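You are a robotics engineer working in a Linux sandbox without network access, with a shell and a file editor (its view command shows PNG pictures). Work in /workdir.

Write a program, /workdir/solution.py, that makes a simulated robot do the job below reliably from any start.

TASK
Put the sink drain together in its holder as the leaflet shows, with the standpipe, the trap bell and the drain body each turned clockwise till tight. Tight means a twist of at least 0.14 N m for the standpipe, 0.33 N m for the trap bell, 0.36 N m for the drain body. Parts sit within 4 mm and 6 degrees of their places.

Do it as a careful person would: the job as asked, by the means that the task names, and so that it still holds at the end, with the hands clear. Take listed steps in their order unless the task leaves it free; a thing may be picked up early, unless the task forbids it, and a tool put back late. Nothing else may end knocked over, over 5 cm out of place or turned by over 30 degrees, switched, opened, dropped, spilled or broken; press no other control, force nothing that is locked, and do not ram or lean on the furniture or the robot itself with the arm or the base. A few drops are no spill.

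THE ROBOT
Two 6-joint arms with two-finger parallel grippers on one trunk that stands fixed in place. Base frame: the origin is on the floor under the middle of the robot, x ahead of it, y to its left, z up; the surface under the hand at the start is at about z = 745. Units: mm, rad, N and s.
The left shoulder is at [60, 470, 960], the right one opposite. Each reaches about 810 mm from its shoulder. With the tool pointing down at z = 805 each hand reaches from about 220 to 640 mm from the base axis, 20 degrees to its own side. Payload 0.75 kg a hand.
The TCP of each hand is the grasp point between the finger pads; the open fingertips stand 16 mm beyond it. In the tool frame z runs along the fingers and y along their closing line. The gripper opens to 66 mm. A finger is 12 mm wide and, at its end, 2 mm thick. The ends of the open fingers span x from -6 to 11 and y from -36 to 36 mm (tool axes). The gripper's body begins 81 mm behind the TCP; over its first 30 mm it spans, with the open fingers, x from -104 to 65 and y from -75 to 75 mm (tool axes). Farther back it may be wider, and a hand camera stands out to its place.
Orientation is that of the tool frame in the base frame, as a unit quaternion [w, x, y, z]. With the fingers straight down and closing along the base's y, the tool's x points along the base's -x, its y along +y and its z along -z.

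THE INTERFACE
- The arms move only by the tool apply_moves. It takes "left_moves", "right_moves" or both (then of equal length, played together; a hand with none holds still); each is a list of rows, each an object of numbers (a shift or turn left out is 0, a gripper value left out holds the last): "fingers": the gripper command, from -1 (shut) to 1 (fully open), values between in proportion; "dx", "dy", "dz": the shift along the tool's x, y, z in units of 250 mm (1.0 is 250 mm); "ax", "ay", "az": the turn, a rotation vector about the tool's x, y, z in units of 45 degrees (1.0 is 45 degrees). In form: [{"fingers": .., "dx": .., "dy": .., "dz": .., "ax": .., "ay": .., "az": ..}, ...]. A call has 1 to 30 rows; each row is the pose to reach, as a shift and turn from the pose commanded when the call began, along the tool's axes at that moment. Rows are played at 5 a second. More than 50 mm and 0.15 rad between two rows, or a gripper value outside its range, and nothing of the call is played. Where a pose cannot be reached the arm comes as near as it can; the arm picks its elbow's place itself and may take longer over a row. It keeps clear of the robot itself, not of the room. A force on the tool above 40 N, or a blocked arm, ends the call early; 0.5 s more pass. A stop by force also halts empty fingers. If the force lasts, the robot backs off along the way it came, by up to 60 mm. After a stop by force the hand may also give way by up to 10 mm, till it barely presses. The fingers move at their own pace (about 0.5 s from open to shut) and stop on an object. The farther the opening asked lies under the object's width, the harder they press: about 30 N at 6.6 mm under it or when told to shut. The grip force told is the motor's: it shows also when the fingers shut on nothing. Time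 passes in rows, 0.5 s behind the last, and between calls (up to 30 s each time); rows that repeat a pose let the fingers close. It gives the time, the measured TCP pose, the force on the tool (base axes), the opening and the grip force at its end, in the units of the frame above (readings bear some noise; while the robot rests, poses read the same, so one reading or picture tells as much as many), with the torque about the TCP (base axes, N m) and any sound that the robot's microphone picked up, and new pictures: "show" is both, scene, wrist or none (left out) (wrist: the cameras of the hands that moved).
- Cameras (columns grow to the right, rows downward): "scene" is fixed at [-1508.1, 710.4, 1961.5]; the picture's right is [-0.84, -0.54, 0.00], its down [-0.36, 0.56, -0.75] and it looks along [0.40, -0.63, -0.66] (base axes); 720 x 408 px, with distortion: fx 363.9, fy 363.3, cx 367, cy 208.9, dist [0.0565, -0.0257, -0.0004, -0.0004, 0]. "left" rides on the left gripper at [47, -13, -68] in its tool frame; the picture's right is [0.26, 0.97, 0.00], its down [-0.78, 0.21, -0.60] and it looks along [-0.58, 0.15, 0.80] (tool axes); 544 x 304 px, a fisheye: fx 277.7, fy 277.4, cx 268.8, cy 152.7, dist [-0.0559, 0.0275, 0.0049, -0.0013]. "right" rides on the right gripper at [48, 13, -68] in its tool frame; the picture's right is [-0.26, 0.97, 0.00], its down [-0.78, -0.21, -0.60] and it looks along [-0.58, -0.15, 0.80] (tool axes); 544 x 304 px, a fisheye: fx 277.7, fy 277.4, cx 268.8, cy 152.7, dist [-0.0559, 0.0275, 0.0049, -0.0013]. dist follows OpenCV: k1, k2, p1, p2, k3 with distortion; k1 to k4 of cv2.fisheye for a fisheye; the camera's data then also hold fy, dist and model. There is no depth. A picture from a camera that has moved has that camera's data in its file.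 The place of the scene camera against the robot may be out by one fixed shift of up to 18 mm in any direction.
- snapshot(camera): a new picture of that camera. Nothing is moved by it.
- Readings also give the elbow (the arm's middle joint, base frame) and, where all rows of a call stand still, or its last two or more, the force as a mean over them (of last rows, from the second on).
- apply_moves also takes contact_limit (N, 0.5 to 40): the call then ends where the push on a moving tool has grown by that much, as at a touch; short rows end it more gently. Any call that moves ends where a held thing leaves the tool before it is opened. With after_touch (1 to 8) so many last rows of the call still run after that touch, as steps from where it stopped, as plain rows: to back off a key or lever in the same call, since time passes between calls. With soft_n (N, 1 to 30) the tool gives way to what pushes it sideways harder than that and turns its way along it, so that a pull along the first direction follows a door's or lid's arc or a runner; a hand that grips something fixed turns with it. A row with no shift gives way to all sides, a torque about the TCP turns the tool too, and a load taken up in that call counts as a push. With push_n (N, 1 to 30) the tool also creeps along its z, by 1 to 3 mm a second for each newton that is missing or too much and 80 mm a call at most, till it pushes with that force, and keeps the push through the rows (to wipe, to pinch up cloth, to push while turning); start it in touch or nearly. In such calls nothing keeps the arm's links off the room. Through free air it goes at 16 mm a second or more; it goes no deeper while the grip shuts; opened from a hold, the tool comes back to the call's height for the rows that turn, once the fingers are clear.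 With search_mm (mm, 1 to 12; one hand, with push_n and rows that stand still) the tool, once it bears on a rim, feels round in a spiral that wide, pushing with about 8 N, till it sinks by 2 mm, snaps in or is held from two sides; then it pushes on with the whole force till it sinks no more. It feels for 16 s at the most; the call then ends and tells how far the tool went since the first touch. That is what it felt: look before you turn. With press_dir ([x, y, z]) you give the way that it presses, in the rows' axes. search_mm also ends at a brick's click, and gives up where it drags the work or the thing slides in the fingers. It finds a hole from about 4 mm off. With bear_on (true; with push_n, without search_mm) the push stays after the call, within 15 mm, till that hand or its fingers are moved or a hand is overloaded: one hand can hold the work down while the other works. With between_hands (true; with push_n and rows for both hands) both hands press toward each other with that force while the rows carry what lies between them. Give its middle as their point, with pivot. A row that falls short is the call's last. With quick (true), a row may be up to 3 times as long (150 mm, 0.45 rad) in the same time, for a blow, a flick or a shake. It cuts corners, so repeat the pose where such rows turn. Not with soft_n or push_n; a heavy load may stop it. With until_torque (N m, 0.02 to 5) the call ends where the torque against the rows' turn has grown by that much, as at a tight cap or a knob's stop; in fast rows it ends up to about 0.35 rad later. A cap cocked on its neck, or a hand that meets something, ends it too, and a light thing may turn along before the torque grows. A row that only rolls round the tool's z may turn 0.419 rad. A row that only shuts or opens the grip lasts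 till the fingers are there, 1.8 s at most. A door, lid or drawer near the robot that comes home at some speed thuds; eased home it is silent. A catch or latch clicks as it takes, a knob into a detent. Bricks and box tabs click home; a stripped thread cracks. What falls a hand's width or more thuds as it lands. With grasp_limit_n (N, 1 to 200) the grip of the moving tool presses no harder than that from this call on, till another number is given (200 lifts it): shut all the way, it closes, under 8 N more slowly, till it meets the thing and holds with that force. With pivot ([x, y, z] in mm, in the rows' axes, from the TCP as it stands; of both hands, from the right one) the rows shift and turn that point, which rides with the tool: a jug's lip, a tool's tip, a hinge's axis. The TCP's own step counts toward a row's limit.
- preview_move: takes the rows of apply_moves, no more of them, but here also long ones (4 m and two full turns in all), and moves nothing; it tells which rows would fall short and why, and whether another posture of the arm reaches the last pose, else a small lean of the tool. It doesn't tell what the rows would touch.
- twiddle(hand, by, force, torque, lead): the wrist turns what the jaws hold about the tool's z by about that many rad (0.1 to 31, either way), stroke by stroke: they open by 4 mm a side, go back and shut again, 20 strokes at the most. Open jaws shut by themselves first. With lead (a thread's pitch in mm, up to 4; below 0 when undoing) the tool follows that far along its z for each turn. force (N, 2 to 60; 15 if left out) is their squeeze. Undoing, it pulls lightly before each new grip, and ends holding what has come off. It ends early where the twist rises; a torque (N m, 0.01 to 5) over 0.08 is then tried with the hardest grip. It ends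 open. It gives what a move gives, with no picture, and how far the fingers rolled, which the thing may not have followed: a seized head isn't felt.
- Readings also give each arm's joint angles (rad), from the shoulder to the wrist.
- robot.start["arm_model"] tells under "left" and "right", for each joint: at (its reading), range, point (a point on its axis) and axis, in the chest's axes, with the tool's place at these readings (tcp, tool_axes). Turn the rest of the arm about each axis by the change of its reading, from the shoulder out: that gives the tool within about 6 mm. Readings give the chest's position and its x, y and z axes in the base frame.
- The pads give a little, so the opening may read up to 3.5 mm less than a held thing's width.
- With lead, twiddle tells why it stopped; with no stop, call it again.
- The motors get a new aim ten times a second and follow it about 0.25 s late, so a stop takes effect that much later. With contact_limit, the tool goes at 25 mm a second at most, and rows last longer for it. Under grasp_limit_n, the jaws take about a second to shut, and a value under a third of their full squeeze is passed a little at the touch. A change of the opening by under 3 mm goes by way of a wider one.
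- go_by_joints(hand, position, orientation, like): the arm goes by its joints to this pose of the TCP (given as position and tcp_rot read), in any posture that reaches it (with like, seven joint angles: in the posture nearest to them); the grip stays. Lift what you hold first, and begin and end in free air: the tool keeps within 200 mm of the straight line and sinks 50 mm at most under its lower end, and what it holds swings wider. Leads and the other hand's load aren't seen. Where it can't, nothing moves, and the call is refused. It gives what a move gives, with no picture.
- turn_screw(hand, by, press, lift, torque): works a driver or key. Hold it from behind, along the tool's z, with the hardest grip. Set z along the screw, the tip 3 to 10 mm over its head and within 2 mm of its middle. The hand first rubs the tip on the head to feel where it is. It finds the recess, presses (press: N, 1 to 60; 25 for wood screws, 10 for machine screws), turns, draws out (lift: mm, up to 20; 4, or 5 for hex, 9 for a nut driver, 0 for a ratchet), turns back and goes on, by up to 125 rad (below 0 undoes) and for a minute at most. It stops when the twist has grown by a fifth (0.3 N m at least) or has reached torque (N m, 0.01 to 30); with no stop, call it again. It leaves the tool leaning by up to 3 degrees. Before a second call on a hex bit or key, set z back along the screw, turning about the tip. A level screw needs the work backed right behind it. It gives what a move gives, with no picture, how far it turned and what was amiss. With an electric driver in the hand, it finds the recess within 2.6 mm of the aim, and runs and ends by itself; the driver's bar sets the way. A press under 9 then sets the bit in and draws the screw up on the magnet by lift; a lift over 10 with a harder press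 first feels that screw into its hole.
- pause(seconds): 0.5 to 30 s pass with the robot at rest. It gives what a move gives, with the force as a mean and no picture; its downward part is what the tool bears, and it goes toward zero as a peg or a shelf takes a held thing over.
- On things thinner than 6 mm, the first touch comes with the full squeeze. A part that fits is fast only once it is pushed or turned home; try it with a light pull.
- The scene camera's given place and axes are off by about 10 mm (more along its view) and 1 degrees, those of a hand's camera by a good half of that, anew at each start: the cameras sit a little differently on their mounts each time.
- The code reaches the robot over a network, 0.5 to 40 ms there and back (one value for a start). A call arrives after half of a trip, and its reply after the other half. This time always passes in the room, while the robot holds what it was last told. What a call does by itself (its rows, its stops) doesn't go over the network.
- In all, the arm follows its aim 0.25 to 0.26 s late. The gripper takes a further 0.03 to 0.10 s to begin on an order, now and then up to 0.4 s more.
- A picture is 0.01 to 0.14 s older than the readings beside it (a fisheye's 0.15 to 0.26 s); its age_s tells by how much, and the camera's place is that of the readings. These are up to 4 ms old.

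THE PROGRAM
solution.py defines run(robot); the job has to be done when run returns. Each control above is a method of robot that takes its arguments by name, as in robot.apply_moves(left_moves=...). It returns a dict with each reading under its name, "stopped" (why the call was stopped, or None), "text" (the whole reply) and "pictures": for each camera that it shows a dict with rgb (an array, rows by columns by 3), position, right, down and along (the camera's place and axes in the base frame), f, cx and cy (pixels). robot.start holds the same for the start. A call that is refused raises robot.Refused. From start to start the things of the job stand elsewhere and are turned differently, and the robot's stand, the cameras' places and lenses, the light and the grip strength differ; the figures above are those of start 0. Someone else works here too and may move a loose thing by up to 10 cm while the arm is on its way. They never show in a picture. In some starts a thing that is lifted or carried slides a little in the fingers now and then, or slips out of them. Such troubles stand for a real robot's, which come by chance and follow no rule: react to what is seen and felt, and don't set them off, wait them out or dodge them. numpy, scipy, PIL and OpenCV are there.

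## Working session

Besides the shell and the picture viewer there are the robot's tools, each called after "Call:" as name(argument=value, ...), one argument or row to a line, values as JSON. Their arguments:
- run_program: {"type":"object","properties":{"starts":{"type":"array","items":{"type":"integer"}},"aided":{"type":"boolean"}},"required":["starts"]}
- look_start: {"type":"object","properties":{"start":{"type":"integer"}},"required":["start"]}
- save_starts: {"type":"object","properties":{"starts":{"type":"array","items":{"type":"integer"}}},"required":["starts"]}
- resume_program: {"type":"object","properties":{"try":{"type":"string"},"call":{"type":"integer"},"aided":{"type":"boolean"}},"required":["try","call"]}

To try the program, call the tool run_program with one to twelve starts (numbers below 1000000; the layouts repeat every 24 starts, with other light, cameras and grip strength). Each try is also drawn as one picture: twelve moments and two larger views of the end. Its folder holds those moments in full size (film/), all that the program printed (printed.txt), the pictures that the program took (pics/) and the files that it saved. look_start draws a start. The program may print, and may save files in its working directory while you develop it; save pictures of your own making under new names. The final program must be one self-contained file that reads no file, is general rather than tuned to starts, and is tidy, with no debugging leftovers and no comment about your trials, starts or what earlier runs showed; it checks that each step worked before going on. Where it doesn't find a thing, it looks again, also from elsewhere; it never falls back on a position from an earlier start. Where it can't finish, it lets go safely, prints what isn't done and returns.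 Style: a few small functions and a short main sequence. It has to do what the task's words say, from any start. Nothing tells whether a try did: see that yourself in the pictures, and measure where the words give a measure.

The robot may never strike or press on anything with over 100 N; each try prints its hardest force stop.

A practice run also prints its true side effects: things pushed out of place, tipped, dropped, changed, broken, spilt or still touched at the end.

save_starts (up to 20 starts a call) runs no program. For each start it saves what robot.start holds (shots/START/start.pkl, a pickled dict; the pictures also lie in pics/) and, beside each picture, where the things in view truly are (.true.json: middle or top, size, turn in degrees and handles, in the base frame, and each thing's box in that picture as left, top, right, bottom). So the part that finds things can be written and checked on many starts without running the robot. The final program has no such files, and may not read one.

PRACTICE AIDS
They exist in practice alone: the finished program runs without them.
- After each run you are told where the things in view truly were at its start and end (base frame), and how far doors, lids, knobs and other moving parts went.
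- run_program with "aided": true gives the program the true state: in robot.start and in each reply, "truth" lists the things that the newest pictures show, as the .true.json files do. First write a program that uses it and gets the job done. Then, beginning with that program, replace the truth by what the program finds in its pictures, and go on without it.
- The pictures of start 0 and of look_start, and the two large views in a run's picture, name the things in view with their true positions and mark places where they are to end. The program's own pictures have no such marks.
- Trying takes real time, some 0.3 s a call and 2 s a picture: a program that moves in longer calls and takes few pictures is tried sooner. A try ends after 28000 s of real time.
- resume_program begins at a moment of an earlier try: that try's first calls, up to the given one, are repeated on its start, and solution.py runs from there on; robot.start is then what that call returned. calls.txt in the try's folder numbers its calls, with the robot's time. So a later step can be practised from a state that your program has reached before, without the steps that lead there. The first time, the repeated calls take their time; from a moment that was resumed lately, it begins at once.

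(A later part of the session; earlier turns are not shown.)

View /workdir/v/c047.png

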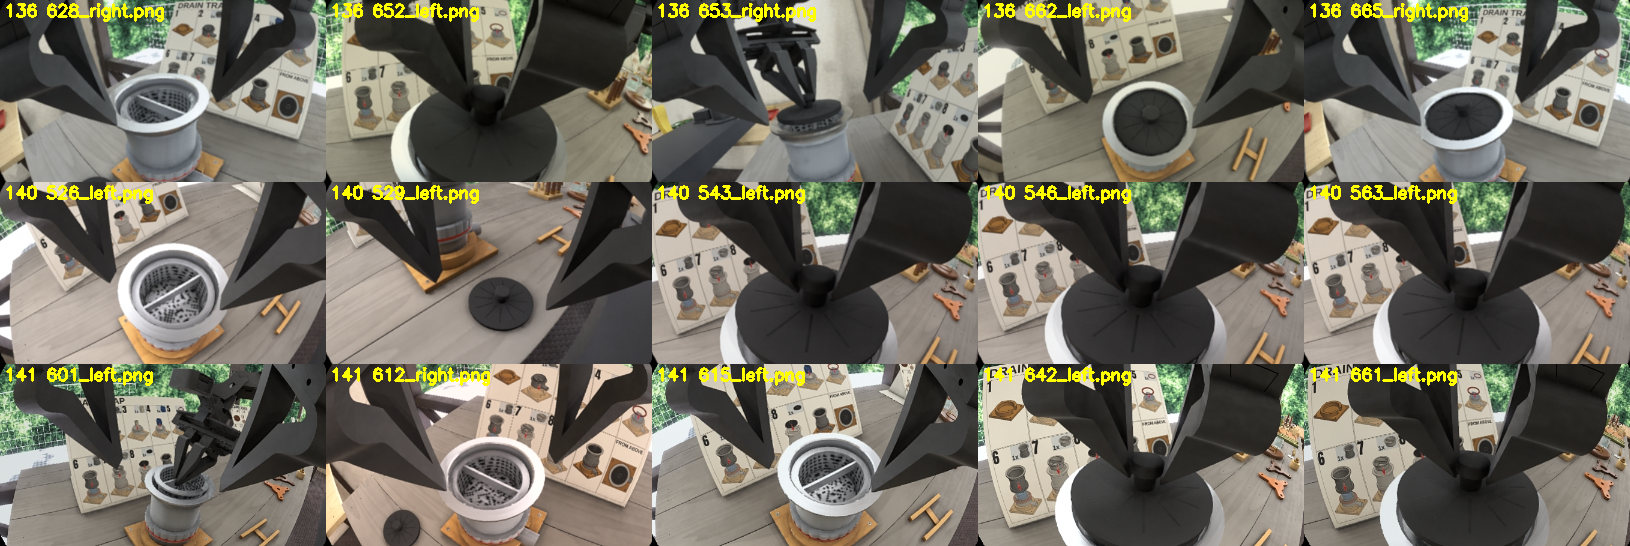

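View /workdir/v/d135.png

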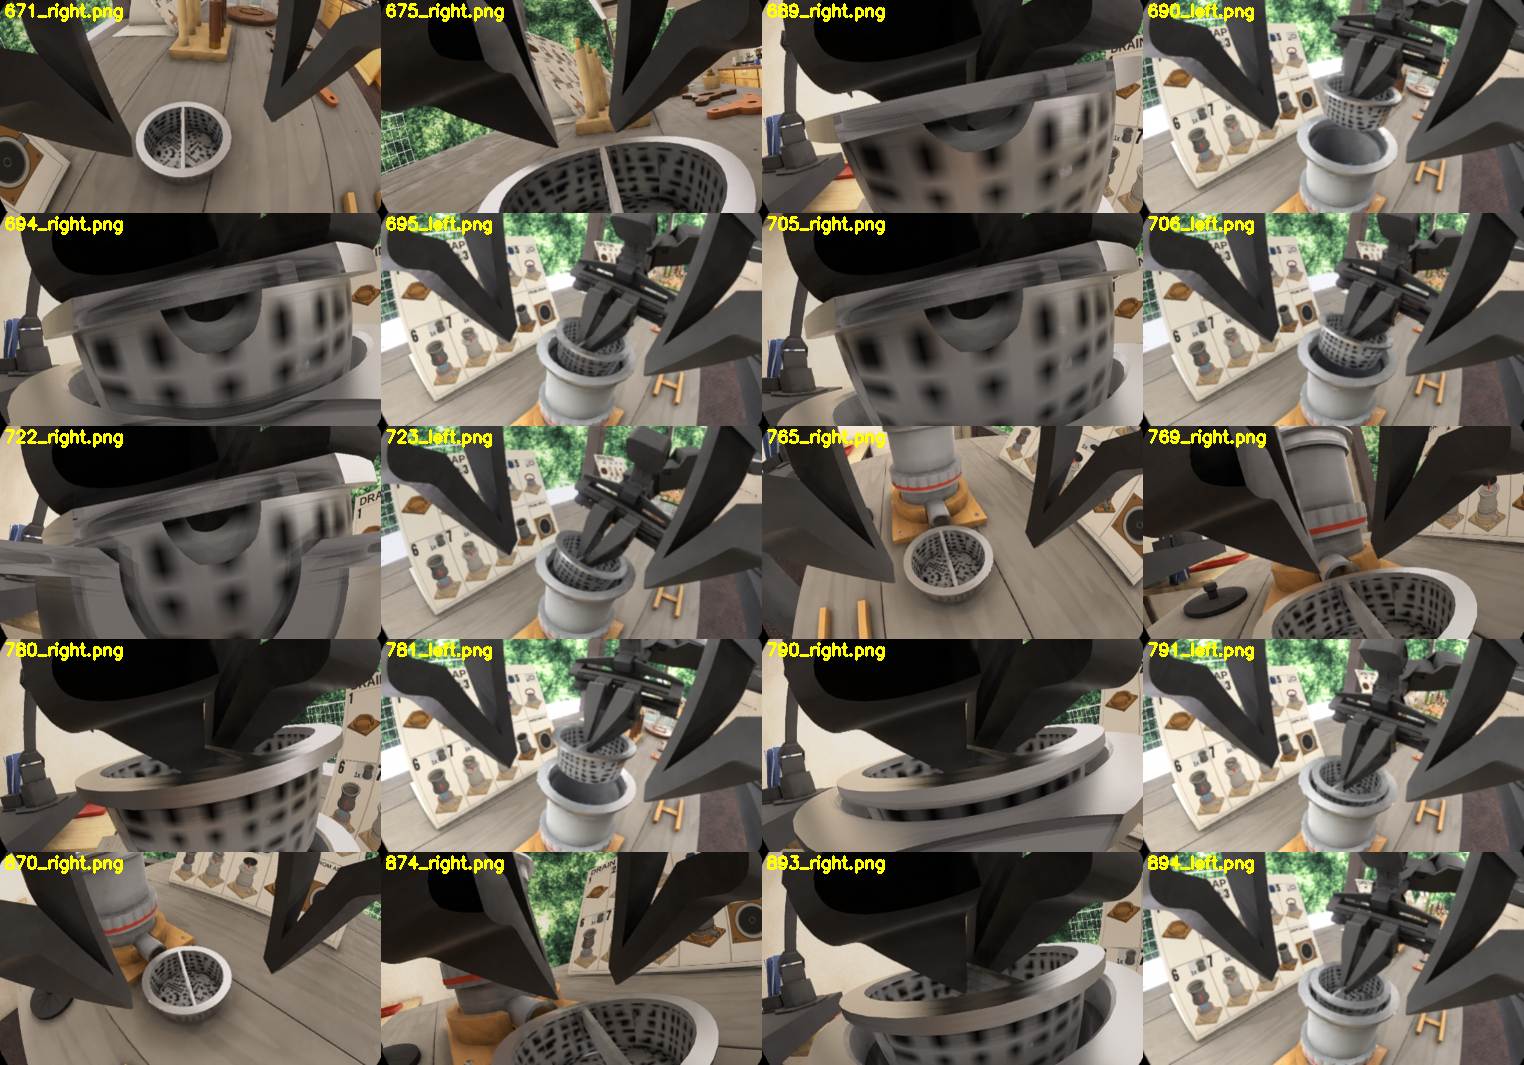

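```bash
cd /workdir; cmp solution.py final_v2.py && cmp solution.py runs/047_start143/solution.py && echo "same as tested"; grep -nE "open\(|imread|imwrite|pickle|truth|import |print\(" solution.py; echo; grep -nE "#" solution.py | cut -c1-170; python3 -m pyflakes solution.py 2>&1 | head; cat runs/046_start*/printed.txt runs/047_start*/printed.txt | sed -E 's/\[.*\]//' | sort | uniq -c | sort -rn; grep -il "start [0-9]\|trial\|debug" solution.py
```

```text
same as tested
6:from contextlib import suppress
7:from dataclasses import dataclass
8:from itertools import chain, product
10:import cv2
11:import numpy as np
12:from numpy import radians as rad
13:from numpy.linalg import inv, norm
14:from scipy.optimize import least_squares
15:from scipy.spatial.distance import cdist
16:from scipy.spatial.transform import Rotation
1208:            print(f'Trying again: {trouble}.')
1313:            print(f'Trying again: {trouble}.')
1331:        print('The drain is put together.')
1333:        print(f'Not done: {", ".join(part.name for part in to_do)}. Reason: {trouble}.')

18:TABLE = 745.0  # its height
19:TRUNK = 130.0  # how far ahead the hands keep of the robot's middle
26:# ---------------------------------------------------------------- geometry
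91:# ---------------------------------------------------------------- arms
127:    PLAY = np.array([2.5, 18, 6, 3, 3, 3]) * 1e-3  # half the slack that friction gives each joint
139:        self.grip = self.load = self.held = None  # its grip, the part that it carries and that part's pose in the tool's frame
220:        if free:  # with no load on their friction, the joints don't creep
272:# ---------------------------------------------------------------- shapes
375:# ---------------------------------------------------------------- the things of the job
380:    radius: float  # from its axis
382:    along: float  # the pinched spot's place on the fingers, beyond the TCP
383:    width: float  # what the opening then reads
384:    opening: float  # before and after
385:    lean: float = 55  # the most that the hand may lean, in degrees
386:    headings: tuple = range(0, 360, 10)  # of the hand against the part's x, in degrees
387:    ahead: float = 0  # of the part's axis, toward the heading
388:    skews: tuple = (0,)  # how many degrees the hand may be off that heading, if the part turns as the fingers shut
394:    bulk: list  # rounded blocks that hold it, as (radius, top, half length, half width)
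395:    tubes: list = ()  # its solid, as (inner radius, outer radius, bottom, top)
396:    edges: callable = None  # the edges that an eye in the thing's frame may see
397:    face: tuple = None  # a ring on top that stands out: colour weights, inner and outer radius, height
399:    base: 'Thing' = None  # what it goes into
400:    levels: tuple = None  # its height over the table: clear of all, just over the fit, set in, turned tight
401:    key: callable = None  # the edges that tell how it is turned
402:    marks: list = ()  # colour weights, each with pairs of a high and a low spot, that tell it too
403:    folds: int = 2  # how often it looks the same in a full turn
404:    slack: float = np.pi  # by how much it may be turned otherwise than its goal
406:    last: np.ndarray = None  # the spot of the table over which it was last handled
407:    turned: float = 0  # clockwise, since it was set in
463:# ---------------------------------------------------------------- seeing
558:    information: np.ndarray  # of a small shift and turn in the thing's frame
559:    quality: float  # the share of its visible outline that lies on edges
690:# ---------------------------------------------------------------- calibration
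787:# ---------------------------------------------------------------- planning
837:    grasp: np.ndarray  # the tool's pose in the part's frame, before the fingers shut
838:    held: np.ndarray  # the part's pose in the tool's frame afterwards
840:    opening: float  # with which the fingers come down
853:        if part is GASKET:  # where it hangs askew on the cup, the fingers have room just over the rim
907:# ---------------------------------------------------------------- moving about
967:# ---------------------------------------------------------------- looking at the work
1061:# ---------------------------------------------------------------- carrying
1185:    if part is BELL:  # so that its fin ends up pointing along the nearer arm
1214:# ---------------------------------------------------------------- turning
1318:# ---------------------------------------------------------------- the job
python3.13: No module named pyflakes
     24 The drain is put together.
      3 Trying again: the strainer basket is not where it was.
      3 Trying again: the standpipe is not where it was.
      2 Trying again: the trap cup has slipped out of the fingers.
      2 Trying again: the strainer basket has slipped out of the fingers.
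      2 Trying again: the strainer basket does not go in.
      1 Trying again: the splash guard does not go in.
      1 Trying again: the right arm cannot reach .
      1 Trying again: the left arm cannot reach .
      1 Trying again: the gasket has slipped out of the fingers.
      1 Trying again: the drain body has slipped out of the fingers.
      1 Trying again: no hand can take the gasket to its place.
```

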